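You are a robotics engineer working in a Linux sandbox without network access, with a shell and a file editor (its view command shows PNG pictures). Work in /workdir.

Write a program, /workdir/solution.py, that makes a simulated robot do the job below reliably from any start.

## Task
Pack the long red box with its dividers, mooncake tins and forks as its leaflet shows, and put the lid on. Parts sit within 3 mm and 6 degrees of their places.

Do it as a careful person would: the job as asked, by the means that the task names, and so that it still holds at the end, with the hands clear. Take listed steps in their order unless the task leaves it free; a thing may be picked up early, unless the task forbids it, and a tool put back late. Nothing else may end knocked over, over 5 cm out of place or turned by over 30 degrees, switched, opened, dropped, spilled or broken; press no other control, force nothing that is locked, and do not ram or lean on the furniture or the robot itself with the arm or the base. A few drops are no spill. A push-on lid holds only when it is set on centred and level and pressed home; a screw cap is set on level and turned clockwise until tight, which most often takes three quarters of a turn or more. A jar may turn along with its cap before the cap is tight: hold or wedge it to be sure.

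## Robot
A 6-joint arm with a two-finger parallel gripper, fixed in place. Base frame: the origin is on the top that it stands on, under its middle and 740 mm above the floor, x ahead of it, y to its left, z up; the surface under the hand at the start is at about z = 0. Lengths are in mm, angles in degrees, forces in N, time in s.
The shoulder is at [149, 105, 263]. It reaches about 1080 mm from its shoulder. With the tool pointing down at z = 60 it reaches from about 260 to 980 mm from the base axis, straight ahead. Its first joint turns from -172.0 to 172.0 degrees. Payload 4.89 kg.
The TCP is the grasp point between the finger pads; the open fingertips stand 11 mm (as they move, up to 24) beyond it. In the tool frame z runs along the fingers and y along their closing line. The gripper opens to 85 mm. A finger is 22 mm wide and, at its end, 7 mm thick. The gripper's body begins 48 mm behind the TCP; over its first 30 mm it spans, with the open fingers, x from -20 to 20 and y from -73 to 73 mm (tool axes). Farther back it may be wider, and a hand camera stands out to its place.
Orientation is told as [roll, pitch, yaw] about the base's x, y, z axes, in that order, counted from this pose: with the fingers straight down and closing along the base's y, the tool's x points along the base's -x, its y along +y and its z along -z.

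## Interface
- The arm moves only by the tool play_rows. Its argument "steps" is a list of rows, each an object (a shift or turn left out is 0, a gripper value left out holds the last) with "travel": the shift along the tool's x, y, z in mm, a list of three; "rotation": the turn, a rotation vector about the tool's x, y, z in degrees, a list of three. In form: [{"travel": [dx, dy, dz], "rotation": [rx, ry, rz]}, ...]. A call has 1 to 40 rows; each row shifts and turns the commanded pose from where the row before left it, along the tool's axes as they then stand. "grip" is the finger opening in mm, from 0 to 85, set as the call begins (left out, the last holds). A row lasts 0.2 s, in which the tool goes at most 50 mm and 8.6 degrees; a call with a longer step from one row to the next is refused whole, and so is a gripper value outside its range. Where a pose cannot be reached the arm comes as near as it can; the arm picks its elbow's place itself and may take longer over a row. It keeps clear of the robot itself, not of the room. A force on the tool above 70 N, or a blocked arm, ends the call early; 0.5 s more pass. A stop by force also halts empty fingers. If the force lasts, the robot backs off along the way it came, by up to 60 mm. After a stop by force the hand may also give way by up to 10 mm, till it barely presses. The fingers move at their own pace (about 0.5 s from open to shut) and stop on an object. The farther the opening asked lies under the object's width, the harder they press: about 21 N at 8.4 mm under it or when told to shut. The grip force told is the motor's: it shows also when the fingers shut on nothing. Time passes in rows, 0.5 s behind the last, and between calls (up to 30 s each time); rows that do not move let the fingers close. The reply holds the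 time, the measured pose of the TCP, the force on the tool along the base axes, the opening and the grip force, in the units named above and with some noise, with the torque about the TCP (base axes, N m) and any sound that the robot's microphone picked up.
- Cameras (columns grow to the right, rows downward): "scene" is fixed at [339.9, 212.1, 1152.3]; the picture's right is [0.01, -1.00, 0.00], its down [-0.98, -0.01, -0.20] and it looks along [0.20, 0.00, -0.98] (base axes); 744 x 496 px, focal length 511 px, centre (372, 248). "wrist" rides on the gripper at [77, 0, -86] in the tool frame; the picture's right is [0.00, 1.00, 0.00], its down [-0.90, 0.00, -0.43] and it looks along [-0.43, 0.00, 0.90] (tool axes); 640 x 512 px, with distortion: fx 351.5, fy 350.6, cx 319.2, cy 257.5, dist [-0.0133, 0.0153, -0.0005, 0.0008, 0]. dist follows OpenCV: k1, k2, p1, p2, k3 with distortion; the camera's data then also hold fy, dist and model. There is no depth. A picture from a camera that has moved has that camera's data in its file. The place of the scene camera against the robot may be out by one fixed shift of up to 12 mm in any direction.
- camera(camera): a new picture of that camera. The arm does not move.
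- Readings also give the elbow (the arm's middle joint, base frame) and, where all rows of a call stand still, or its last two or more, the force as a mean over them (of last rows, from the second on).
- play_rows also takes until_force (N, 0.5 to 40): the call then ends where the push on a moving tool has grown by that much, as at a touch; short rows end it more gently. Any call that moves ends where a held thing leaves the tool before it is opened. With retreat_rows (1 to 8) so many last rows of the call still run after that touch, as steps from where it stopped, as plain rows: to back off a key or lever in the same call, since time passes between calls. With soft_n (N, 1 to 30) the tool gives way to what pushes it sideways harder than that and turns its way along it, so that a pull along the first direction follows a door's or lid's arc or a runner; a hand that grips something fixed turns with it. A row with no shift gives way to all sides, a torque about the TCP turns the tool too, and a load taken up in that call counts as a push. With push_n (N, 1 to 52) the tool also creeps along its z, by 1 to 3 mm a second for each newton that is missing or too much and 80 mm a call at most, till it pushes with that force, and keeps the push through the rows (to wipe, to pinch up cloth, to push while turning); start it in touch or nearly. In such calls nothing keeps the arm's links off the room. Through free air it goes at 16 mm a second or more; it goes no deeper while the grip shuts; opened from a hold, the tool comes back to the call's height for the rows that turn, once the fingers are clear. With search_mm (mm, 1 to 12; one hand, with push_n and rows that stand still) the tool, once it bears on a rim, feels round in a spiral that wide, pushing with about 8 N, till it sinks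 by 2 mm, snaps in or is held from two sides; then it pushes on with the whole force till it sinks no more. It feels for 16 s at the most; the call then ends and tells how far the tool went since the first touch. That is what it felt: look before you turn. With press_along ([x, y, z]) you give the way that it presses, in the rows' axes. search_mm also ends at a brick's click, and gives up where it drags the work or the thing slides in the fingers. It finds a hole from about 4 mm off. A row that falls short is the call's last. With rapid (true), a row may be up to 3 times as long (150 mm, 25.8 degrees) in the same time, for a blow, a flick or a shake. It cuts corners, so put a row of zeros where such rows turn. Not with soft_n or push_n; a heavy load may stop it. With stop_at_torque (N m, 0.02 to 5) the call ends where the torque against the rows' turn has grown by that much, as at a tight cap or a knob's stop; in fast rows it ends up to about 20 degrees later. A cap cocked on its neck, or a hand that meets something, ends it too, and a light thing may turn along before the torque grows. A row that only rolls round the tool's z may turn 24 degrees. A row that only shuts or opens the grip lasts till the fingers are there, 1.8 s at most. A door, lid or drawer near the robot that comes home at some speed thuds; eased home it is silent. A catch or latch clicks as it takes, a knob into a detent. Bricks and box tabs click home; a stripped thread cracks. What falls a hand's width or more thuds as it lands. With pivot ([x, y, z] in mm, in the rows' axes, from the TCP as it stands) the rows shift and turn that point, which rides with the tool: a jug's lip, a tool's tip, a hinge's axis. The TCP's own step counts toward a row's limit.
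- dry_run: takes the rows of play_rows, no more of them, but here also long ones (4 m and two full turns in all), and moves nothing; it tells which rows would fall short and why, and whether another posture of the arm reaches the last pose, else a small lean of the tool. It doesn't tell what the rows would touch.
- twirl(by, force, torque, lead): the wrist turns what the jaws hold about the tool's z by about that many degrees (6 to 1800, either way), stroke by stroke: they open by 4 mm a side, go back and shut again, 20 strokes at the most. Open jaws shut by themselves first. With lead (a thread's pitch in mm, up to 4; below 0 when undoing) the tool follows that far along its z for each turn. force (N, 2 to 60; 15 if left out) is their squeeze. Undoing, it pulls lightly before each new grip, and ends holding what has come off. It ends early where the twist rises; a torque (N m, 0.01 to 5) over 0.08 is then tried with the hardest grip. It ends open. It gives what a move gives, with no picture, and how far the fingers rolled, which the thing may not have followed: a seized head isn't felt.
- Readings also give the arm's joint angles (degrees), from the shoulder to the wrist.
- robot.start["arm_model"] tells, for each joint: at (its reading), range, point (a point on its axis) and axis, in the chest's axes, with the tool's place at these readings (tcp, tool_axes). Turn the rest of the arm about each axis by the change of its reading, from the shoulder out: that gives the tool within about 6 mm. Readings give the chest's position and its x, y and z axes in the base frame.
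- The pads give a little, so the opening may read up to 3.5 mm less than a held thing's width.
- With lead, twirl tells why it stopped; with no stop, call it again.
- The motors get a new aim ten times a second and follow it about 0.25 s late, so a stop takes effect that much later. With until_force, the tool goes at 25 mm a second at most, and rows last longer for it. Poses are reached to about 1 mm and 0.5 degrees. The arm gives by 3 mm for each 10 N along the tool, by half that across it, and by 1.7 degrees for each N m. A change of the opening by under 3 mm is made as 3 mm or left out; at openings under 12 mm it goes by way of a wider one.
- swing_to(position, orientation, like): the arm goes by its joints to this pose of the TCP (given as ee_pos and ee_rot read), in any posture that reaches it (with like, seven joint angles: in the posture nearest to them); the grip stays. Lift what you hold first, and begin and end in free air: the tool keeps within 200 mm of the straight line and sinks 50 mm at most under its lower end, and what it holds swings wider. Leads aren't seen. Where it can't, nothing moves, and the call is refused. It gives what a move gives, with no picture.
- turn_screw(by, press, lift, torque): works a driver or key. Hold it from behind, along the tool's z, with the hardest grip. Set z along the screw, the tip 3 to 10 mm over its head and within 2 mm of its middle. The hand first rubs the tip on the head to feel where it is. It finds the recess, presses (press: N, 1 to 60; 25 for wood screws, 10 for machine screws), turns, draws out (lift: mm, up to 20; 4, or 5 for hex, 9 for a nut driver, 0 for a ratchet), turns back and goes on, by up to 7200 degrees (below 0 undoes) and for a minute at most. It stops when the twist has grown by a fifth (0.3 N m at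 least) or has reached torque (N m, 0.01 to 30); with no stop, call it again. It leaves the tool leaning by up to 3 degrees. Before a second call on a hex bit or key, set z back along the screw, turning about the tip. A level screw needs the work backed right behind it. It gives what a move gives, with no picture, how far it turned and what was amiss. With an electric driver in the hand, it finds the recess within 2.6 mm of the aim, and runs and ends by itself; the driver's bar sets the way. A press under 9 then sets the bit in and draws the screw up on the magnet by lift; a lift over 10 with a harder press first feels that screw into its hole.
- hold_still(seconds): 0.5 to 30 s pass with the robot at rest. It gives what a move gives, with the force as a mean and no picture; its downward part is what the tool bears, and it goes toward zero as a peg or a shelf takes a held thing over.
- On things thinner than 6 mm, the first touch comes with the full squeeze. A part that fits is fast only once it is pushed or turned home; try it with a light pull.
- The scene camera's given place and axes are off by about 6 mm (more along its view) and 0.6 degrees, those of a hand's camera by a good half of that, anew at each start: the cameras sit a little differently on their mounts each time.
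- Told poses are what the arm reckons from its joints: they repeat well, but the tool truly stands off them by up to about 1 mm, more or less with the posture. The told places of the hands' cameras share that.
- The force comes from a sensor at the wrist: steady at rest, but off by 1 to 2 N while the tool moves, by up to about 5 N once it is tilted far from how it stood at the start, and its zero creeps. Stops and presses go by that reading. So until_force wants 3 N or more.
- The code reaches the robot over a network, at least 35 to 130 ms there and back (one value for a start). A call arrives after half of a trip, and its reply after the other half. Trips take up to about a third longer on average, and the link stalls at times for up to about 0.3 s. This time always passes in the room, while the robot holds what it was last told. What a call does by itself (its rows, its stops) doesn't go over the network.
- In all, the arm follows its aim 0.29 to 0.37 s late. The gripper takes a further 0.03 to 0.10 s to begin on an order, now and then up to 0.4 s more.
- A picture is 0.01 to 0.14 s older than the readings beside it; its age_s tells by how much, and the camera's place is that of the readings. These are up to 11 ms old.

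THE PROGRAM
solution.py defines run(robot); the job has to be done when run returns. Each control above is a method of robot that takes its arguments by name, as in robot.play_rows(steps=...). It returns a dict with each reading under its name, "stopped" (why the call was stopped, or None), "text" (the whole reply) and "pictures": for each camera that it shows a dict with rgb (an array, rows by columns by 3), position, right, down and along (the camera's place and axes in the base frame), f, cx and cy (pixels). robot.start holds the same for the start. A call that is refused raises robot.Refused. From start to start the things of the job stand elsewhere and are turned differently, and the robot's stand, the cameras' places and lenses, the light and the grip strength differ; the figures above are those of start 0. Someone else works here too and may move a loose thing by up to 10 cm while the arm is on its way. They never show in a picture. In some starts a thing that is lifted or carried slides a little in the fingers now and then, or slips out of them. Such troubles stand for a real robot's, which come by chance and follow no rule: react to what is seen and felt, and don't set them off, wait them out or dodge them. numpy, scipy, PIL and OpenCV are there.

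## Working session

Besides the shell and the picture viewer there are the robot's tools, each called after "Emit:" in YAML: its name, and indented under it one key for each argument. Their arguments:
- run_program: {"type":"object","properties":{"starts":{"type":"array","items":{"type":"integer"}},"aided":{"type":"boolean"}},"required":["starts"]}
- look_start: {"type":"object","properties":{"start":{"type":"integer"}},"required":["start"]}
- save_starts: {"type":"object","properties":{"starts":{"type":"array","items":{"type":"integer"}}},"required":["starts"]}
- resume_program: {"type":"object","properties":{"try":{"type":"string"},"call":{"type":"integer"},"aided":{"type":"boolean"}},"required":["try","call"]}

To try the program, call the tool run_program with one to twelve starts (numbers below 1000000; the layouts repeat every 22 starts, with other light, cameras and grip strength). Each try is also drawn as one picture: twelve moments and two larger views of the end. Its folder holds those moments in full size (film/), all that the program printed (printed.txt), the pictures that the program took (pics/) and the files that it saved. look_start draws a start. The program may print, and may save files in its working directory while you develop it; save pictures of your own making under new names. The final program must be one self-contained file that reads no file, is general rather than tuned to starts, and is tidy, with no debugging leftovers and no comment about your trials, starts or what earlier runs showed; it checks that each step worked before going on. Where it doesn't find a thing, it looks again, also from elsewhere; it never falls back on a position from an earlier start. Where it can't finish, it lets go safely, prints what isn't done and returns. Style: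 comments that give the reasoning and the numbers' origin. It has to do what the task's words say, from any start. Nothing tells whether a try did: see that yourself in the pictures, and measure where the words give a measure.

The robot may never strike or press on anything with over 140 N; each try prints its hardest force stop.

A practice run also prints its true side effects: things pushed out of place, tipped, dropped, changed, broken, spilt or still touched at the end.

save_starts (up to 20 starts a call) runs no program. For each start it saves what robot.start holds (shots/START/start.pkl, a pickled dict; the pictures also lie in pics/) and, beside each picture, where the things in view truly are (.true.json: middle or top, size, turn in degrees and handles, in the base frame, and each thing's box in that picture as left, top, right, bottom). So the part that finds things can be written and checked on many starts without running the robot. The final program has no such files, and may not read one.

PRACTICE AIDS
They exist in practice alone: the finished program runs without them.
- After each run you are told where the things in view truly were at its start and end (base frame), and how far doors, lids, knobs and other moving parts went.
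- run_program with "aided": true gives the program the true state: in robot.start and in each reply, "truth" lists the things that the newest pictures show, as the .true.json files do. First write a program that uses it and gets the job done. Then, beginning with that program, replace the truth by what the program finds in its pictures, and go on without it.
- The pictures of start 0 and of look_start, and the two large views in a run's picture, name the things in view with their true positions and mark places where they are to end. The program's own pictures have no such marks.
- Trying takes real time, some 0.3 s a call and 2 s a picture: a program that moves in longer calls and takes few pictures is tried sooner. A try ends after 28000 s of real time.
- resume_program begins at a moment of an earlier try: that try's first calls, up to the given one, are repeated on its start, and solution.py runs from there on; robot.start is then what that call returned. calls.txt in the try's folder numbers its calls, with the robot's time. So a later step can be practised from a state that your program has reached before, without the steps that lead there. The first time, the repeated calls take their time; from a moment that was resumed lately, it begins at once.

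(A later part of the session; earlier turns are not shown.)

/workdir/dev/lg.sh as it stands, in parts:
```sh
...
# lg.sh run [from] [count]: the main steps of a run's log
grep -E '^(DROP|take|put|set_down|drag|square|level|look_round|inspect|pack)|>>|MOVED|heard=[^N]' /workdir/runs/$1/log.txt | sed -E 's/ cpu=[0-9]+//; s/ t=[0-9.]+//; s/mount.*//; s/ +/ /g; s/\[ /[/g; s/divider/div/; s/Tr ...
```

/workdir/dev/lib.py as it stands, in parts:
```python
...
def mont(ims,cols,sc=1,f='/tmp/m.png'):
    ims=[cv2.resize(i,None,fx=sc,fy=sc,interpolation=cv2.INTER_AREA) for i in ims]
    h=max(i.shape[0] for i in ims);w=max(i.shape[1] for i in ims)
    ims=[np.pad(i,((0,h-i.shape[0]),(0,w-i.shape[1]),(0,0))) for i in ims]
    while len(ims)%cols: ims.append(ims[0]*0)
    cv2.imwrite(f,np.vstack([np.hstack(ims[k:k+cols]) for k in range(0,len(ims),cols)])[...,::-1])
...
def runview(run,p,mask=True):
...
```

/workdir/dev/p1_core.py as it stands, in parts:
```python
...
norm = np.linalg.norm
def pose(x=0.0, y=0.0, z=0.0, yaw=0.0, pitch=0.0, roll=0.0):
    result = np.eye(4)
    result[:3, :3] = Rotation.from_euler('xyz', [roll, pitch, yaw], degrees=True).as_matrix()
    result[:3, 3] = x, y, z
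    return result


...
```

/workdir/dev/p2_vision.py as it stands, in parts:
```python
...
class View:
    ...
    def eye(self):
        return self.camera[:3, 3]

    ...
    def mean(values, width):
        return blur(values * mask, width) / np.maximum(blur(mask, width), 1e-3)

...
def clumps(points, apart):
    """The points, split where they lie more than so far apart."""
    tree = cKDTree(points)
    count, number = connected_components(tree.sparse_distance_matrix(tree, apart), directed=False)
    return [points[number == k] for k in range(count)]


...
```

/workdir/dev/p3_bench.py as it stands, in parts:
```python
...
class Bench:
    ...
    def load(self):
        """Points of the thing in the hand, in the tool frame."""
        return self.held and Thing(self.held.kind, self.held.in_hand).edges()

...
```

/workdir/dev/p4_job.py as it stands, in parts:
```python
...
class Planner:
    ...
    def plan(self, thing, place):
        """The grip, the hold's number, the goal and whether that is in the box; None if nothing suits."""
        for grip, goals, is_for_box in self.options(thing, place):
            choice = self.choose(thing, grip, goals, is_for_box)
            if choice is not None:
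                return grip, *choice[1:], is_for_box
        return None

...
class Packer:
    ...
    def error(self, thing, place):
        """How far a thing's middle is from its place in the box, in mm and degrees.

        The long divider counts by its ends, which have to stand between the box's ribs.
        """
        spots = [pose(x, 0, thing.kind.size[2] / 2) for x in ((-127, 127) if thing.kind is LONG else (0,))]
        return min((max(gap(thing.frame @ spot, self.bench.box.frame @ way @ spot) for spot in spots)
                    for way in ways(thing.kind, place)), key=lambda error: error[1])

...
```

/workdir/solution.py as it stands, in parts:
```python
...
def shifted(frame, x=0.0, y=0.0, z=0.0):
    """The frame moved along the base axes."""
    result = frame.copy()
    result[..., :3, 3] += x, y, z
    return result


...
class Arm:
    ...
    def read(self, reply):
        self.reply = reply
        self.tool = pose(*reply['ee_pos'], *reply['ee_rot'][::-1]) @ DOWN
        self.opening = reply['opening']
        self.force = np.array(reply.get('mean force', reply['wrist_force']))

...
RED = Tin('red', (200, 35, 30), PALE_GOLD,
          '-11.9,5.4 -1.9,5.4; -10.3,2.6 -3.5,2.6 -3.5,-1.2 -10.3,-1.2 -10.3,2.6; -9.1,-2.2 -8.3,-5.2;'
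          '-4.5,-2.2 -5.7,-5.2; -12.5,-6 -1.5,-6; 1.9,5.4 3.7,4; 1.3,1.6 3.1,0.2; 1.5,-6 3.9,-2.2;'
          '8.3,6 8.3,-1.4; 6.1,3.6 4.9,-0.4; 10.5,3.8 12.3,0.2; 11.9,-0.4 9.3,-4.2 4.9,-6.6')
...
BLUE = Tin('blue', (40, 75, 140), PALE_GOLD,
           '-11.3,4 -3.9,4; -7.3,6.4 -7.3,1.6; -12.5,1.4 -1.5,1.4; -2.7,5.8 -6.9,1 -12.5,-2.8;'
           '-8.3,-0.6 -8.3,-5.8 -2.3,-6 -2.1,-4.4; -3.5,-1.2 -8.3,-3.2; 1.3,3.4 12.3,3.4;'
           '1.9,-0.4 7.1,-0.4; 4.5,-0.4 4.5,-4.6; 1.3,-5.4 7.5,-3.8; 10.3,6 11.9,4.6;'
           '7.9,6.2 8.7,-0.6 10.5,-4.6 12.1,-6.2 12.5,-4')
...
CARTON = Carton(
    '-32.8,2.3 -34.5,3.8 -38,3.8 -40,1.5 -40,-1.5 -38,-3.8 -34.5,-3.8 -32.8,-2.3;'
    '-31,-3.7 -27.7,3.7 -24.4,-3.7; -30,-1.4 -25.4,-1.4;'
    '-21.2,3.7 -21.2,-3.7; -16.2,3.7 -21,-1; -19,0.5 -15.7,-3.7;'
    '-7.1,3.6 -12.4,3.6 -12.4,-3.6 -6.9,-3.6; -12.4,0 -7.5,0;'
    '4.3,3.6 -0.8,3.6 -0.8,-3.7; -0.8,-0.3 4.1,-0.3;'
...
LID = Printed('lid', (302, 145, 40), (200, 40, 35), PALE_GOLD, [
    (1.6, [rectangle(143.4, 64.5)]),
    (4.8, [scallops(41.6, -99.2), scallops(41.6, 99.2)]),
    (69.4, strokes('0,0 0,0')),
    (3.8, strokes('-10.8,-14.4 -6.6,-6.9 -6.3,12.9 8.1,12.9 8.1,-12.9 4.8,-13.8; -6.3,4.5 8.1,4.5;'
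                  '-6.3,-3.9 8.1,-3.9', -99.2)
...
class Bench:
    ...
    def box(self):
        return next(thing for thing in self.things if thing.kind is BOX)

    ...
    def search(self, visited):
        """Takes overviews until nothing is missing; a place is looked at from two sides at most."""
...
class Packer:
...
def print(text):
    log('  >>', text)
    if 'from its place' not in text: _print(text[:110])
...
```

```bash
cd /workdir/dev; cat drop.sh p8_drop.py build.sh; sed -n 330,465p p2_vision.py
```

```text
#!/bin/bash
# drop.sh "long=2,short=1" "tin fork lid"
cd /workdir/dev; ./build.sh; sed "s/QUOTA_HERE/$1/; s/SKIP_HERE/'$2'.split()/" p8_drop.py >> ../solution.py


# ======== development only: lets go of things in mid-air, to practise picking them up ========
QUOTA = dict(QUOTA_HERE)
SKIP = SKIP_HERE
DROPPED = {}
Packer.TRIES = 30
_hover = Packer.hover
def hover(self, thing, place, aside=0, turn=0):
    b, arm, kind = self.bench, self.arm, thing.kind
    key = 'tin' if kind in TINS else kind.name.split()[0]
    rng = STATE.setdefault('rng', np.random.default_rng(int(abs(b.middle[0]) * 1000) % 100000))
    n = DROPPED.setdefault(id(thing), int(QUOTA.get(key, 0) + rng.random()))
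    if n <= 0 or STATE.get('tries', 0) > 20: return _hover(self, thing, place, aside, turn)
    DROPPED[id(thing)] -= 1
    goal = b.box.frame @ place
    away = (thing.origin - goal)[:2, 3]; far = norm(away)
    d = min(rng.uniform(10, 130), far) if rng.random() < (.9 if kind in TINS else .5) else rng.uniform(.1, .9) * far
    xy = goal[:2, 3] + away * d / (far + 1e-6) + rng.uniform(-15, 15, 2)
    for h in (Arm.LOOSE + rng.uniform(0, 15), 100, 130):
        tool = pose(*xy, h, yaw_of(goal) + rng.uniform(-1, 1) * min(d / 3, 60)) @ inv(thing.in_hand)
        if arm.route(tool, b.solids(), b.load()) is not None: break
    else: return _hover(self, thing, place, aside, turn)
    b.travel(tool)
    on = [shifted(arm.tool, *(-away / (far + 1e-6) * s), 0) for s in (30, 60)]
    if clearance(arm.kin, np.array(on), 60, b.solids()).min() < 5: on = []
    arm.play(on, rest=2, grip=float(thing.grip.loose + 8))
    arm.grip(thing.grip.tight)
    arm.reply = dict(arm.reply, stopped='left the tool')
    log(f'DROP {kind} #{STATE["n"]} at {xy} in box frame {apply(inv(b.box.frame), np.r_[xy, 0])[:2]}')
    STATE['drop'] = STATE.get('pic', 0)
    raise Trouble(f'DROP {kind} #{STATE["n"]}')
Packer.hover = hover
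_pack = Packer.pack
def pack(self, thing, place):
    key = 'tin' if thing.kind in TINS else thing.kind.name.split()[0]
    if key in SKIP or STATE.get('failed', 0) > 1: return None
    try: return _pack(self, thing, place)
    except Trouble as e:
        print(f'FAILED {e}'); STATE['failed'] = STATE.get('failed', 0) + 1; self.give_up()
Packer.pack = pack
_print2 = print
def print(text):
    if text.startswith('Trying again: '):
        log('  >>', text); STATE['tries'] = 0 if 'DROP' in text else STATE.get('tries', 0) + 1
        if STATE['tries'] > 9: STATE['tries'] = 0; raise Trouble('too many tries')
    else: _print2(text)
#!/bin/bash
cd /workdir/dev
cat p1_core.py p2_vision.py p3_bench.py p4_job.py > ../solution.py
[ "$1" = final ] || cat p9_debug.py >> ../solution.py
python -c "import ast;ast.parse(open('../solution.py').read())" && python -m pyflakes ../solution.py 2>/dev/null; wc -l ../solution.py
class Carton(Printed):
    """Wood grain passes for dark print, so the carton's print is told by its redness."""

    GOOD = 0.76             # the carton gives 0.83 or more, the grain up to 0.65

    def __init__(self, lettering):
        super().__init__('fork carton', (122, 24, 38), (235, 220, 185), (170, 60, 50),
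                         [(0.8, [rectangle(58.4, 9.5)]), (1.6, strokes(lettering))], 0.5)
        # Scaled down, faint patterns sink into what counts as noise.
        self.pattern.features = lambda rgb, seen: relief(0.3 * self.inkiness(rgb), seen, 0.8, 3)

    def inkiness(self, rgb):
        redness = np.float32([1, -1.1, 0])
        return rgb @ redness / (self.contrast @ redness)


class Plain(Kind):
    """A thing that is measured by the outline of its blocks."""

    GOOD = 0.55             # share of the outline that is found within a pixel
    HEIGHT = FIXED          # how far its height may seem off

    def __init__(self, name, size, colour, channel, blocks=None):
        """channel weighs red, green and blue so that the thing outshines what is round it;
        blocks holds the lowest and the highest corner of each."""
        super().__init__(name, size, colour)
        self.channel = np.float32(channel)
        self.blocks = np.array(blocks or [self.corners()[[4, 1]]], float)
        edges = []
        for number, (low, high) in enumerate(self.blocks):
            for axis, first, second in itertools.product(range(3), (-1, 1), (-1, 1)):
                along, a, b = np.roll(np.eye(3), -axis, 0) * [[1], [first], [second]]
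                half = (high - low) / 2
                # Each sample is averaged along its edge and stays off the corners.
                span = min(1.5, half[axis] / 5)
                last = half[axis] - 3 * span
                for s in np.linspace(-last, last, max(5, int(last / 2))):
                    edges.append([(low + high) / 2 + half * (a + b) + s * along,
                                  along * span, a, b, [number] * 3])
        self.points, self.along, self.side_a, self.side_b, owner = np.array(edges).transpose(1, 0, 2)
        self.owner = owner[:, 0]

    def shine(self, rgb):
        return rgb @ self.channel

    def evidence(self, view, frame, reach, screens=()):
        """Looks for the outline within the reach (pixels); screens are solids that may hide it."""
        eye = apply(inv(frame), view.eye)
        ray = self.points - eye
        keep = (ray * self.side_a).sum(1) * (ray * self.side_b).sum(1) < 0
        for number, (low, high) in enumerate(self.blocks):
            keep &= (self.owner == number) | ~is_blocked(eye, self.points, low, high)[0]
        for solid in screens:
            keep &= ~solid.hides(view.eye, apply(frame, self.points))
        if not keep.any():
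            return NO_EVIDENCE
        points, along, ray = self.points[keep], self.along[keep], ray[keep]
        normals = np.cross(along, ray)
        outward = np.sign((normals * (self.side_a + self.side_b)[keep]).sum(1))
        normals *= (outward / norm(normals, axis=1))[:, None]
        pixel = (norm(ray, axis=1) / view.focal)[:, None]
        offsets = np.arange(-reach - 2.5, reach + 2.6, 0.25)
        across = points[:, None] + (normals * pixel)[:, None] * offsets[:, None]
        samples = [view.at(apply(frame, across + k * along[:, None])) for k in (-1, -0.5, 0, 0.5, 1)]
        profile = np.mean([self.shine(rgb) for rgb, _ in samples], 0)
        seen = np.all([visible for _, visible in samples], 0)
        fall = -4 * gaussian_filter1d(profile, 3, order=1)
        fall[~minimum_filter1d(seen, 21) | (np.abs(offsets) > reach)] = 0
        # Of two edges the nearer counts for more.
        peak = (fall * (1 - 0.5 * (offsets / reach) ** 2)).argmax(1)
        rows = np.arange(len(peak))
        for _ in range(3):
            peak = np.clip(peak, 1, len(offsets) - 2)
            peak += np.argmax([fall[rows, peak + k] for k in (-1, 0, 1)], 0) - 1
        peak = np.clip(peak, 1, len(offsets) - 2)
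        a, b, c = (fall[rows, peak + k] for k in (-1, 0, 1))
        offset = offsets[peak] + np.clip((a - c) / (a - 2 * b + c - 1e-6) / 8, -0.25, 0.25)
        # Wood grain and noise make slopes of up to 4 grey levels a pixel, less in a shadow.
        light = samples[2][0].mean((1, 2))
        good = (b > np.clip(light / 20, 1.5, 5)) & (a > 0) & (c > 0)
        found, shown = good & (np.abs(offset) < 1), seen[:, len(offsets) // 2]
        quality = found.sum() / max(shown.sum(), 20)
        # The long sides also match a thing that has slid along them; its ends don't.
        ends = minimum_filter1d(seen, 21)[:, len(offsets) // 2] & (np.abs(normals[:, 0]) > 0.6)
        if ends.sum() > 2:
            quality = min(quality, found[ends].mean() + 0.25)
        return points[good], (normals / pixel)[good], offset[good], quality

    def measure(self, view, frame):
        """The frame of a level thing near the guess, and the quality of the match."""
        frame, quality, error = fit(self, [view], frame, (20, 20, self.HEIGHT, FIXED, FIXED, 10))
        # Edges that all run one way leave the place open.
        return frame, quality if error[:2].max() < 0.6 else 0.0


class Box(Plain):
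    HEIGHT = 5              # it has to be found before the camera is calibrated
    yaws = range(0, 180, 6)

    def __init__(self):
        # In this channel the rim is as bright as the inner walls, so only its outer edge shows.
        super().__init__('box', (302, 145, 34), (115, 45, 45), (0.4, -1, 0.3),
                         [[(-151, -72.3, 0), (151, 72.3, 12)], [(-146.1, -67.1, 1), (146.1, 67.1, 34)]])
        inside = self.covers(self.places(5, 12))
        self.pattern = Pattern(hues(np.where(inside[..., None], self.colour, WOOD)),
                               lambda rgb, seen: hues(np.where(seen[..., None], rgb, WOOD)), 22, 5)
        self.filled = Pattern(np.float32(inside), self.unlike_wood, 22, 5)

    @staticmethod
    def unlike_wood(rgb, seen):
        """The light shifts the wood's hue by up to 0.03; the box's lies 0.13 off."""
        unlike = (norm((hues(rgb) - hues(WOOD))[..., :2], axis=2) - 0.03) / 0.05
        return np.float32(np.where(seen, unlike.clip(0, 1), 0.5))

    def spot(self, view, centre, radius, most):
        """An empty box is known by its colour, a filled one only by its shape, which counts for less."""
        shapes = self.filled.spot(view, pose(*centre), radius, self.yaws, most)
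        return super().spot(view, centre, radius, most) + [(0.5 * like, frame) for like, frame in shapes]


def gold_lines(kind, lines, level, step):
    """A pattern of dividers; lines holds the middle (x, y) and the length of each."""
    places = kind.places(step, 14)
    drawn = np.float32(sum((np.abs(places - (x, y)) < (length / 2, 3)).all(-1) for x, y, length in lines))
    return Pattern(relief(drawn, np.ones_like(drawn), 1.2, 4),
                   lambda rgb, seen: relief((rgb[..., 1] - rgb[..., 2]) / 400, seen, 0.8, 4), level, step)


class Divider(Plain):
    yaws = range(0, 180, 2)

    def __init__(self, name, length):
        super().__init__(name, (length, 3, 26), (200, 155, 60), (0, 1, -1))
        self.pattern = gold_lines(self, [(0, 0, length)], 20, 2)
```

```bash
cd /workdir/dev; cat > p8_off.py <<'E'


# ======== development only: misplaces first puts, to practise the corrections ========
COUNT = {}
_line_up = Packer.line_up
def line_up(self, thing, place):
    t = _line_up(self, thing, place)
    n = COUNT[thing.kind] = COUNT.get(thing.kind, 0) + 1
    goal = self.bench.box.frame @ place
    d = {CARTON: (2.6, 0) * (n == 1), RED: (0, 10) * (n <= 2), BLUE: (2.5, 2.5) * (n == 1), LID: (0, 5) * (n == 1)}.get(thing.kind)
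    return shifted(t, *goal[:3, :2] @ d) if d else t
Packer.line_up = line_up
E
./build.sh; cat p8_off.py >> ../solution.py
```

```text
2448 ../solution.py
```

Emit:
run_program:
  starts: [75,70,85]
  aided: true

```text
start 75: the program ran to its end; ended at 1287 s after 645 calls; force stops 0; side effects: none; picture: runs/042_start75/film.png
truly, at the start (base frame, mm): long red box middle [458.0, 226.0, 17.0], turned 142.0 degrees; long gold divider middle [434.0, -52.0, 18.0], turned -55.0 degrees; short gold divider middle [362.0, -11.0, 18.0], turned -55.0 degrees; short gold divider middle [448.0, -134.0, 18.0], turned -55.0 degrees; short gold divider middle [420.0, -154.0, 18.0], turned -55.0 degrees; fork carton middle [329.0, -34.0, 28.0], turned -145.0 degrees; red mooncake tin middle [985.0, 331.0, 21.0], turned -148.0 degrees; red mooncake tin middle [925.0, 424.0, 21.0], turned -133.0 degrees; gold mooncake tin middle [1002.0, 225.0, 21.0], turned -24.0 degrees; gold mooncake tin middle [822.0, 331.0, 21.0], turned 66.0 degrees; green mooncake tin middle [868.0, 248.0, 21.0], turned 12.0 degrees; green mooncake tin middle [758.0, 537.0, 21.0], turned 24.0 degrees; blue mooncake tin middle [556.0, 372.0, 21.0], turned -139.0 degrees; blue mooncake tin middle [939.0, 137.0, 21.0], turned -12.0 degrees; long red lid middle [695.0, 49.0, 32.0], turned -140.0 degrees; lantern post middle [347.0, -233.0, 53.0], turned -135.0 degrees
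truly, at the end (base frame, mm): long red lid middle [451.0, 224.0, 44.0], turned 141.0 degrees; divider holder middle [399.0, -76.0, 7.0], turned -145.0 degrees
Trying again: a move ended early: stopped in row 4: the held thing left the tool; the commanded pose is now th
Trying again: a move ended early: stopped in row 4: the held thing left the tool; the commanded pose is now th
Trying again: the red tin caught on something
Trying again: the red tin caught on something
Trying again: the fork carton caught on something
Trying again: the fork carton does not show in the hand
Trying again: the lid caught on something
Trying again: the box was not where it had been
The box is packed and its lid is on.

start 70: the program ran to its end; ended at 1405 s after 666 calls; force stops 0; side effects: none; picture: runs/042_start70/film.png
truly, at the start (base frame, mm): long red box middle [396.0, -155.0, 17.0], turned 7.0 degrees; long gold divider middle [190.0, -375.0, 18.0], turned -87.0 degrees; short gold divider middle [152.0, -302.0, 18.0], turned -87.0 degrees; short gold divider middle [158.0, -452.0, 18.0], turned -87.0 degrees; short gold divider middle [123.0, -453.0, 18.0], turned -87.0 degrees; fork carton middle [45.0, -398.0, 19.0], turned -9.0 degrees; red mooncake tin middle [665.0, -465.0, 21.0], turned -116.0 degrees; red mooncake tin middle [648.0, -237.0, 21.0], turned 2.0 degrees; gold mooncake tin middle [743.0, -71.0, 21.0], turned -147.0 degrees; gold mooncake tin middle [789.0, -369.0, 21.0], turned -41.0 degrees; green mooncake tin middle [514.0, -316.0, 21.0], turned -114.0 degrees; green mooncake tin middle [757.0, -459.0, 21.0], turned 61.0 degrees; blue mooncake tin middle [939.0, -368.0, 21.0], turned -101.0 degrees; blue mooncake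 tin middle [699.0, -580.0, 21.0], turned -2.0 degrees; long red lid middle [398.0, -449.0, 32.0], turned 177.0 degrees; gift set leaflet middle [349.0, -660.0, 133.0], turned -177.0 degrees
truly, at the end (base frame, mm): long red box middle [400.0, -152.0, 17.0], turned 7.0 degrees; long red lid middle [401.0, -151.0, 44.0], turned 7.0 degrees; divider holder middle [148.0, -377.0, 7.0], turned -178.0 degrees
Trying again: the long divider caught on something
Trying again: a move ended early: stopped in row 7: the held thing left the tool; the commanded pose is now th
Trying again: the red tin caught on something
Trying again: the red tin caught on something
Trying again: a move ended early: stopped in row 5: the held thing left the tool; the commanded pose is now th
The box is packed and its lid is on.

start 85: the program ran to its end; ended at 1190 s after 579 calls; force stops 0; side effects: none; picture: runs/042_start85/film.png
truly, at the start (base frame, mm): long red box middle [492.0, -103.0, 17.0], turned 106.0 degrees; long gold divider middle [254.0, -249.0, 18.0], turned -104.0 degrees; short gold divider middle [238.0, -168.0, 18.0], turned -104.0 degrees; short gold divider middle [201.0, -313.0, 18.0], turned -104.0 degrees; short gold divider middle [167.0, -304.0, 18.0], turned -104.0 degrees; fork carton middle [200.0, -158.0, 28.0], turned 166.0 degrees; red mooncake tin middle [697.0, -132.0, 21.0], turned 92.0 degrees; red mooncake tin middle [807.0, -363.0, 21.0], turned 114.0 degrees; gold mooncake tin middle [885.0, -90.0, 21.0], turned -177.0 degrees; gold mooncake tin middle [935.0, -437.0, 21.0], turned -121.0 degrees; green mooncake tin middle [837.0, -502.0, 21.0], turned 175.0 degrees; green mooncake tin middle [720.0, -398.0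, 21.0], turned 141.0 degrees; blue mooncake tin middle [905.0, -197.0, 21.0], turned -68.0 degrees; blue mooncake tin middle [902.0, -303.0, 21.0], turned 99.0 degrees; long red lid middle [479.0, -415.0, 32.0], turned 179.0 degrees; divider holder middle [213.0, -239.0, 7.0], turned 166.0 degrees
truly, at the end (base frame, mm): long red box middle [488.0, -104.0, 17.0], turned 106.0 degrees; long red lid middle [489.0, -103.0, 44.0], turned 106.0 degrees; divider holder middle [212.0, -238.0, 7.0], turned 166.0 degrees
Trying again: a move ended early: stopped in row 7: the held thing left the tool; the commanded pose is now th
Trying again: the red tin caught on something
Trying again: the red tin caught on something
Trying again: the lid caught on something
The box is packed and its lid is on.
```

```bash
cd /workdir/dev; ./build.sh; python an3.py ../runs/042* ../runs/041* | cut -c1-120; for s in 75 70 85; do echo == $s; awk '/^pack.*red tin/{f=1} f' ../runs/042_start$s/log.txt | grep -E '^(take|set_down)|>>' | grep -vE 'gold|green' | sed -E 's/ cpu=[0-9]+//; s/ t=[0-9.]+//; s/ +/ /g; s/ at \[.*hold/ hold/; s/ from its place//; s/yaw.*//; s/Trying again: //; s/ and .* degrees//' | cut -c1-60 | tr '\n' ';' | sed 's/ >> //g'; echo; done
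```

```text
2448 ../solution.py
042_start70 13 max mm 0.1 1.2 0.1 0.8 0.9 1.7 0.8 0.6 1.9 1.5 1.0 1.3 0.7 deg 1
042_start75 13 max mm 1.1 1.0 0.6 0.9 0.7 0.5 1.2 1.3 1.4 1.1 1.3 1.0 1.4 deg 1
042_start85 13 max mm 0.6 0.4 0.4 0.7 1.7 1.3 1.8 0.3 0.6 0.5 1.6 0.4 0.6 deg 1
041_start64 13 max mm 0.3 0.2 0.3 0.5 1.9 1.0 1.2 1.0 1.0 0.9 0.3 1.5 1.1 deg 2
041_start70 13 max mm 0.3 0.6 1.1 1.0 0.9 1.5 0.4 2.4 1.2 0.9 0.5 0.9 0.9 deg 2
041_start82 13 max mm 1.2 0.4 0.2 1.3 1.6 0.4 0.9 1.0 1.1 1.2 0.8 1.0 0.9 deg 1
041_start85 13 max mm 0.7 1.0 0.7 0.7 0.6 0.9 0.5 1.3 1.8 1.4 0.7 1.0 0.6 deg 1
041_start86 13 max mm 0.3 0.2 1.1 0.1 1.3 0.3 0.5 1.0 1.4 1.1 0.3 1.5 0.9 deg 1
tins mean [-0.2 -0.1] sd [0.8 0.8]
== 75
take #292 red tin hold [ 3.1 -3.1 53.2] ;the red tin caught on something;set_down #323 red tin open 50.8 to [663.4 296. 0. ] tilt 0;the red tin caught on something;take #336 red tin hold [ 0. 0. 51.4] ;red tin: 0.6 mm;take #361 red tin hold [ 5.5 -4.6 53.9] ;red tin: 1.2 mm;take #384 blue tin hold [-0. -0. 51.4] ;blue tin: 3.3 mm;take #407 blue tin hold [-0. -0. 51.4] ;blue tin: 0.8 mm;take #432 blue tin hold [-1.8 -1.3 52.4] ;blue tin: 0.5 mm;take #506 fork carton hold [ 5. -0. 50.9] ;the fork carton caught on something;set_down #533 fork carton open 23.6 to [583.5 376.3 0. ] til;the fork carton does not show in the hand;take #546 fork carton hold [-0. 0. 49.1] ;fork carton: 0.6 mm;red tin: 0.5 mm;red tin: 0.8 mm;red tin: 1.4 mm;red tin: 1.2 mm;blue tin: 0.5 mm;blue tin: 1.0 mm;blue tin: 0.5 mm;take #580 lid hold [-0. -0. 68.9] ;the lid caught on something;set_down #603 lid open 27.6 to [695. 48. 0.] tilt 0;the box was not where it had been;take #618 lid hold [ 0. 0. 68.9] ;lid: 0.3 mm;The box is packed and its lid is on.;
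== 70
take #305 red tin hold [-0. 0. 51.4] ;the red tin caught on something;set_down #336 red tin open 50.8 to [ 650.8 -145. 0. ] tilt 0;the red tin caught on something;take #349 red tin hold [-0. 0. 51.4] ;red tin: 0.8 mm;take #374 red tin hold [-0. -0. 51.4] ;red tin: 0.7 mm;take #399 blue tin hold [ 0.8 -4.3 53.2] ;blue tin: 3.2 mm;take #422 blue tin hold [ 2.5 -3.6 53.2] ;blue tin: 1.0 mm;take #447 blue tin hold [-0. -0. 51.4] ;blue tin: 1.1 mm;a move ended early: stopped in row 5: the held thing lef;take #546 fork carton hold [48. -5. 45.6] ;set_down #556 fork carton open 25.7 to [ 651. -304.9 0. ] ti;take #565 fork carton hold [ 0. -0. 49.1] ;fork carton: 2.8 mm;take #588 fork carton hold [-0. 0. 53.6] ;fork carton: 0.5 mm;red tin: 1.4 mm;red tin: 0.8 mm;blue tin: 1.8 mm;blue tin: 1.1 mm;take #615 lid hold [-0. -0. 68.9] ;lid: 4.7 mm;take #642 lid hold [ 0. 0. 68.9] ;lid: 0.7 mm;The box is packed and its lid is on.;
== 85
take #246 red tin hold [ 0. -0. 51.4] ;the red tin caught on something;set_down #277 red tin open 51.1 to [ 359.2 -254.7 0. ] tilt ;the red tin caught on something;take #290 red tin hold [-0. -0. 51.4] ;red tin: 1.2 mm;take #315 red tin hold [-0. -0. 51.4] ;red tin: 0.6 mm;take #340 blue tin hold [-0. -0. 51.4] ;blue tin: 3.2 mm;take #363 blue tin hold [-0. -0. 51.4] ;blue tin: 0.3 mm;take #388 blue tin hold [ 0. 0. 51.4] ;blue tin: 0.1 mm;take #463 fork carton hold [-31.3 8.3 44.5] ;set_down #473 fork carton open 23.5 to [679.5 -74.5 0. ] til;take #482 fork carton hold [ 0. -0. 49.1] ;fork carton: 3.1 mm;take #505 fork carton hold [-0. 0. 53.6] ;fork carton: 0.8 mm;red tin: 5.8 mm;red tin: 0.7 mm;red tin: 0.3 mm;red tin: 0.5 mm;blue tin: 0.4 mm;blue tin: 0.3 mm;take #536 lid hold [-0. -0. 68.9] ;the lid caught on something;lid: 1.2 mm;The box is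 packed and its lid is on.;
```

```bash
cd /workdir/dev; rm -rf ../dev_bak_ctx8; cp -r ../dev ../dev_bak_ctx8; ./build.sh final; python - <<'E'
import ast,re,collections
src=open('/workdir/solution.py').read(); t=ast.parse(src)
used=collections.Counter()
for n in ast.walk(t):
    if isinstance(n,ast.Name) and isinstance(n.ctx,ast.Load): used[n.id]+=1
    if isinstance(n,ast.Attribute) and isinstance(n.ctx,ast.Load): used[n.attr]+=1
defs=set()
for n in ast.walk(t):
    if isinstance(n,(ast.FunctionDef,ast.ClassDef)): defs.add(n.name)
    if isinstance(n,ast.Name) and isinstance(n.ctx,ast.Store): defs.add(n.id)
    if isinstance(n,ast.Attribute) and isinstance(n.ctx,ast.Store): defs.add(n.attr)
    if isinstance(n,ast.alias): defs.add(n.asname or n.name)
print('unused',[d for d in defs if not used[d]])
for f in ast.walk(t):
    if isinstance(f,ast.FunctionDef):
        loads={n.id for n in ast.walk(f) if isinstance(n,ast.Name) and isinstance(n.ctx,ast.Load)}
        st={n.id for n in ast.walk(f) if isinstance(n,ast.Name) and isinstance(n.ctx,ast.Store)}|{a.arg for a in f.args.args}
        u=st-loads-{'_','self'}
        if u: print(f.name,u)
L=src.split('\n'); print(len(L),collections.Counter(min(len(l)//5*5,125) for l in L if len(l)>100))
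print([ (i+1,l.strip()[:90]) for i,l in enumerate(L) if re.search(r'\b(trial|run s|runs|start \d|debug|earlier run|practice|truth|TODO|open\()',l,re.I)])
E
sed -n 500,644p p2_vision.py
```

```text
2366 ../solution.py
unused ['_', 'force', '__str__']
stereo {'cost'}
evidence {'screens'}
2367 Counter({100: 63, 105: 47, 110: 26, 115: 8})
[(281, '# The upper arm (radius 62) runs beside the plane, on the same side as the hand.'), (315, '"""Runs through the poses and rests; tells whether the call was stopped early.'), (1003, 'middles, runs, normals = self.marks.transpose(1, 0, 2)'), (1004, 'lines = apply(frame, middles[:, None] + runs[:, None] * np.linspace(-1, 1, 17)[:, None])')]
    def shine(self, rgb):
        """0 for the wood and 100 for the part's own colour."""
        own = (hues(self.colour) - hues(WOOD)) @ self.channel
        return np.minimum(100 * ((hues(rgb) - hues(WOOD)) @ self.channel) / own, 100)

    def votes(self, views, points, others):
        """For each point, how many views show the part's colour there, less two for each that doesn't.

        A view has no say where a known thing is in the way, or lends its own like colour.
        """
        table, votes = np.resize(points, (len(points) // 1000 + 1, 1000, 3)), []
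        for view in views:
            # Gloss can halve the colour.  Widened by 2 pixels, a thin edge doesn't fall between the points.
            coloured = cv2.dilate(np.float32(blur(self.shine(view.image[..., :3]), 1) > 33), np.ones((5, 5)))
            votes.append(cv2.remap((3 * coloured - 2) * (view.image[..., 3] > 0.95), view.pixels(table), None,
                                   cv2.INTER_NEAREST).ravel()[:len(points)])
        likely = (np.array(votes) > 0).sum(0) >= 2
        points, votes = points[likely], np.array(votes)[:, likely]
        for other in others:
            for solid in other.solids():
                is_alike = self.shine(other.kind.colour) > 40 and solid.half[2] > 3
                votes[:, solid.distance(points) < 1] = 0
                votes[np.array([solid.hides(view.eye, points, is_alike) for view in views])] = 0
        result = np.zeros(len(likely))
        result[likely] = votes.sum(0)
        return result

    def guesses(self, lump):
        """Frames that fill the lump, in enough attitudes for one of them to be near."""
        own = self.blocks[0].mean(0)
        if self.is_round:
            turns = [pose(yaw=yaw, pitch=pitch) for pitch, step in ((0, 360), (45, 60), (90, 30))
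                     for yaw in range(0, 180 if pitch == 90 else 360, step)]
            return [shifted(turn, *lump.mean(0)) @ pose(*-own) for turn in turns]
        axis = np.linalg.svd(lump - lump.mean(0), full_matrices=False)[2][0]
        turn = pose(*lump.mean(0), np.degrees(np.arctan2(axis[1], axis[0])), -np.degrees(np.arcsin(axis[2])))
        # Part of it may be hidden, so either end of the lump may be the true one.
        ends = np.percentile(apply(inv(turn), lump)[:, 0], (1, 99)) + self.size[0] * np.array([0.5, -0.5])
        return [turn @ pose(x, roll=roll) @ pose(*-own) for x in ends for roll in range(0, 180, 30)]

    def marked(self, views, frame, screens):
        """How much more the marks show than a plain face would; 0 where they can't be seen."""
        middles, runs, normals = self.marks.transpose(1, 0, 2)
        lines = apply(frame, middles[:, None] + runs[:, None] * np.linspace(-1, 1, 17)[:, None])
        contrasts = []
        for view in views:
            rgb, seen = view.at(lines)
            sight = apply(inv(frame), view.eye) - middles
            shown = seen.all(1) & ((sight * normals).sum(1) > 0.3 * norm(sight, axis=1))
            for solid in screens:
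                shown &= ~solid.hides(view.eye, lines[:, 8])
            contrasts += list(np.ptp(np.log(rgb[shown] + 15), axis=1).max(1))
        return np.median(contrasts) - 0.2 if contrasts else 0

    def refine(self, views, frame, reaches, screens=(), turn=25):
        spread = 15, 15, 15, turn, turn, FIXED if self.is_round else turn
        return fit(self, views, frame, spread, reaches, screens, self.blocks[0].mean(0))[:2]

    def find(self, views, centre, last, others):
        """The part's frame near the centre or its last frame, and the quality of the match."""
        screens = [solid for other in others for solid in other.solids()]
        side, (low, high) = np.arange(-200, 201, 4), self.blocks[0]
        points = np.stack(np.meshgrid(centre[0] + side, centre[1] + side, np.arange(2, 110, 4)), -1).reshape(-1, 3)
        lumps = sorted(clumps(points[self.votes(views, points, others) >= 2], 7), key=len, reverse=True)
        guesses = [guess for lump in lumps[:3] if len(lump) > 25 for guess in self.guesses(lump)]
        rough = [self.refine(views, guess, (16, 12, 8, 5)) for guess in guesses + [last]]
        fine = [self.refine(views, frame, (8, 5, 3, 2), screens)
                for frame, _ in sorted(rough, key=lambda found: -found[1])[:5]]
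        # Edges alone can also be those of other things, so the inside has to have the colour too.
        inside = low + (high - low) * list(itertools.product(np.linspace(0.2, 0.8, 4), repeat=3))
        fine = [found for found in fine if np.mean(self.votes(views, apply(found[0], inside), others) > 0) > 0.4]
        frame, quality = max(fine, key=lambda found: found[1], default=(np.eye(4), 0.0))
        # The outline is the same from either side, and upside down.
        middle = pose(*(low + high) / 2)
        frame = frame @ middle @ pose(yaw=180 * (frame[2, 1] < 0)) @ inv(middle)
        # From so low a fall, only a tin can come to stand on its head.
        return max((turned for turned in (frame, frame @ middle @ pose(pitch=180) @ inv(middle))
                    if self.is_round or turned[2, 2] > -0.7),
                   key=lambda turned: self.marked(views, turned, screens)), quality


def clumps(points, apart):
    """The points, split where they lie more than so far apart."""
    tree = cKDTree(points)
    count, number = connected_components(tree.sparse_distance_matrix(tree, apart), directed=False)
    return [points[number == k] for k in range(count)]


# Points on a thing, a direction for each, how far it has to move that way, and the match's quality.
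NO_EVIDENCE = np.zeros((0, 3)), np.zeros((0, 3)), np.zeros(0), 0.0

PALE_GOLD = (245, 215, 115)
RED = Tin('red', (200, 35, 30), PALE_GOLD,
          '-11.9,5.4 -1.9,5.4; -10.3,2.6 -3.5,2.6 -3.5,-1.2 -10.3,-1.2 -10.3,2.6; -9.1,-2.2 -8.3,-5.2;'
          '-4.5,-2.2 -5.7,-5.2; -12.5,-6 -1.5,-6; 1.9,5.4 3.7,4; 1.3,1.6 3.1,0.2; 1.5,-6 3.9,-2.2;'
          '8.3,6 8.3,-1.4; 6.1,3.6 4.9,-0.4; 10.5,3.8 12.3,0.2; 11.9,-0.4 9.3,-4.2 4.9,-6.6')
GOLD = Tin('gold', (215, 160, 50), (130, 30, 15),
           '-11.4,5.5 -2,5.5; -7.2,5.5 -8.8,-5.9; -10.8,0.3 -3.6,0.3 -3.6,-5.9; -12.2,-5.9 -1,-5.9;'
           '4.8,6.3 1.4,0.7; 3.2,2.9 3.2,-6.5; 6.6,3.1 11.8,3.1; 5.6,-4.3 12.8,-4.3')
GREEN = Tin('green', (45, 120, 70), PALE_GOLD,
            '-2.1,6.1 -10.3,4.9; -12.1,3.1 -1.5,3.1; -6.9,5.3 -6.9,-0.7; -12.3,-0.9 -6.9,3.1 -1.3,-0.9;'
            '-9.7,-1.5 -3.9,-1.5 -3.9,-6.7 -9.7,-6.7 -9.7,-1.5; -9.7,-4.1 -3.9,-4.1; 6.9,6.3 6.9,-6.5;'
            '1.5,0.3 12.5,0.3; 3.1,4.7 4.9,2.3; 10.9,4.7 8.9,2.3; 1.7,-5.1 6.9,0 12.3,-5.1')
BLUE = Tin('blue', (40, 75, 140), PALE_GOLD,
           '-11.3,4 -3.9,4; -7.3,6.4 -7.3,1.6; -12.5,1.4 -1.5,1.4; -2.7,5.8 -6.9,1 -12.5,-2.8;'
           '-8.3,-0.6 -8.3,-5.8 -2.3,-6 -2.1,-4.4; -3.5,-1.2 -8.3,-3.2; 1.3,3.4 12.3,3.4;'
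           '1.9,-0.4 7.1,-0.4; 4.5,-0.4 4.5,-4.6; 1.3,-5.4 7.5,-3.8; 10.3,6 11.9,4.6;'
           '7.9,6.2 8.7,-0.6 10.5,-4.6 12.1,-6.2 12.5,-4')
TINS = RED, GOLD, GREEN, BLUE

CARTON = Carton(
    '-32.8,2.3 -34.5,3.8 -38,3.8 -40,1.5 -40,-1.5 -38,-3.8 -34.5,-3.8 -32.8,-2.3;'
    '-31,-3.7 -27.7,3.7 -24.4,-3.7; -30,-1.4 -25.4,-1.4;'
    '-21.2,3.7 -21.2,-3.7; -16.2,3.7 -21,-1; -19,0.5 -15.7,-3.7;'
    '-7.1,3.6 -12.4,3.6 -12.4,-3.6 -6.9,-3.6; -12.4,0 -7.5,0;'
    '4.3,3.6 -0.8,3.6 -0.8,-3.7; -0.8,-0.3 4.1,-0.3;'
    '8.6,3.7 11.6,3.7 13.6,1.5 13.6,-1.5 11.6,-3.7 8.6,-3.7 6.6,-1.5 6.6,1.5 8.6,3.7;'
    '16.6,-3.7 16.6,3.6 21,3.6 22.2,1.5 21,-0.4 16.6,-0.4; 20.2,-0.4 22.3,-3.7;'
    '25.4,3.7 25.4,-3.7; 30.4,3.7 25.6,-1; 27.6,0.5 30.9,-3.7;'
    '39.8,2.4 38.5,3.8 35.5,3.8 34.4,2 35.5,0.6 39,-0.4 40.2,-2 39,-3.8 35.5,-3.8 34,-2.4')

LID = Printed('lid', (302, 145, 40), (200, 40, 35), PALE_GOLD, [
    (1.6, [rectangle(143.4, 64.5)]),
    (4.8, [scallops(41.6, -99.2), scallops(41.6, 99.2)]),
    (69.4, strokes('0,0 0,0')),
    (3.8, strokes('-10.8,-14.4 -6.6,-6.9 -6.3,12.9 8.1,12.9 8.1,-12.9 4.8,-13.8; -6.3,4.5 8.1,4.5;'
                  '-6.3,-3.9 8.1,-3.9', -99.2)
     + strokes('-7.5,14.7 -12.6,4.2; -9.6,8.7 -3,8.7 -5.1,4.5; -8.4,3.6 -8.4,-12 -3,-7.8;'
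               '0.6,14.1 2.7,9; 10.5,14.1 8.1,9; -1.5,6.3 13.2,6.3; -2.7,-1.8 14.1,-1.8;'
               '2.7,6.3 2.4,-6.9 -0.9,-14.4; 9.3,6.3 9.3,-14.1', 99.2))], 1.0, bare=28)

BOX = Box()
FLOOR = 6                   # height of the box's floor
PARTITION = 113             # x of the wall between the box's main bay and its fork bay
LONG, SHORT = Divider('long divider', 254), Divider('short divider', 128)
HOLDER = Holder([(LONG, 0, 42), (SHORT, -75, 7), (SHORT, 75, 7), (SHORT, 75, -28)])
# Only a tin's top is printed.  The long divider is notched from above, the short from below.
RING = [apply(pose(yaw=angle), [(17.5, 0, 42), (5, 0, 0), (0, 0, 1)]) for angle in range(0, 360, 20)]
LETTERS = [[(x, 0, 38), (8, 0, 0), (0, 0, 1)] for x in (-30, -15, 0, 15, 30)]
REDNESS, YELLOWNESS, LIGHTNESS = (2, 0.5, 0), (-1, -1, 0), (0, 0.2, 1)
FALLEN = {RED: Fallen(RED, REDNESS, RING), GREEN: Fallen(GREEN, (-2, -0.5, 0), RING),
          GOLD: Fallen(GOLD, YELLOWNESS, RING), BLUE: Fallen(BLUE, (-1, 0.5, 0), RING),
          LONG: Fallen(LONG, YELLOWNESS, [[(x, 1.5 * y, 21), (7, 0, 0), (0, y, 0)]
                                          for x in (-64.5, 0, 64.5) for y in (-1, 1)]),
          SHORT: Fallen(SHORT, YELLOWNESS, [[(0, 1.5 * y, 5), (7, 0, 0), (0, y, 0)] for y in (-1, 1)]),
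```

```bash
cd /workdir/dev; python - <<'E'
from lib import *
import os
ims=[]
for L in range(22):
    best=None
    for s in sorted(map(int,os.listdir('../shots'))):
        if s%22!=L: continue
        st=pickle.load(open(f'../shots/{s}/start.pkl','rb'))
        for cam in ('scene','wrist'):
            tr=json.load(open(f'../shots/{s}/pics/000_{cam}.true.json')); tr=tr if isinstance(tr,list) else tr['things']
            for t in tr:
                if t['name']=='gift set leaflet':
                    best=best or []; best.append((s,cam,t))
    print(L,best and len(best),end='; ')
    if L==4: print(best[0])
E
```

```text
0 4; 1 4; 2 2; 3 2; 4 None; Traceback (most recent call last):
  File "<stdin>", line 15, in <module>
TypeError: 'NoneType' object is not subscriptable
```

```bash
cd /workdir/dev; cat > /tmp/a.py <<'E'
from lib import *
import re
ims=[]
for run in ['035_start%d'%s for s in (76,77,78,79,80,81,83,84)]+['034_start%d'%s for s in (66,69,72,73)]:
    log=open(f'../runs/{run}/log.txt').read()
    m=re.search(r'overview #\d+ t=\S+ cpu=\d+ \[\s*\S+\s+\S+\s+150\.\s*\].*\n\s+#\d+ camera wrist p(\d+)',log)
    if not m: continue
    v,s=runview(run,int(m.group(1)),False)
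    P=pickle.load(open(sorted(glob.glob(f'../runs/{run}/state*.pkl'))[0],'rb'))['points'].astype(float)
    c=max(clumps(P[P[:,2]>100],9),key=len); c0=c.mean(0); n=np.linalg.svd(c-c0,full_matrices=False)[2][2]; n*=np.sign(n[2])
    x=np.cross((0,0,1),n); x/=norm(x); y=np.cross(n,x); F=np.eye(4); F[:3,:3]=np.column_stack([x,y,n]); F[:3,3]=c0
    rgb,_=v.plan(F@pose(0,-45),(210,75),1.0); im=np.uint8(np.clip(rgb[::-1],0,255)).copy(); cv2.putText(im,run[-2:],(3,14),0,.5,(0,0,255),1); ims.append(im)
mont(ims,3)
E
python - < /tmp/a.py
```

```text
(no output)
```

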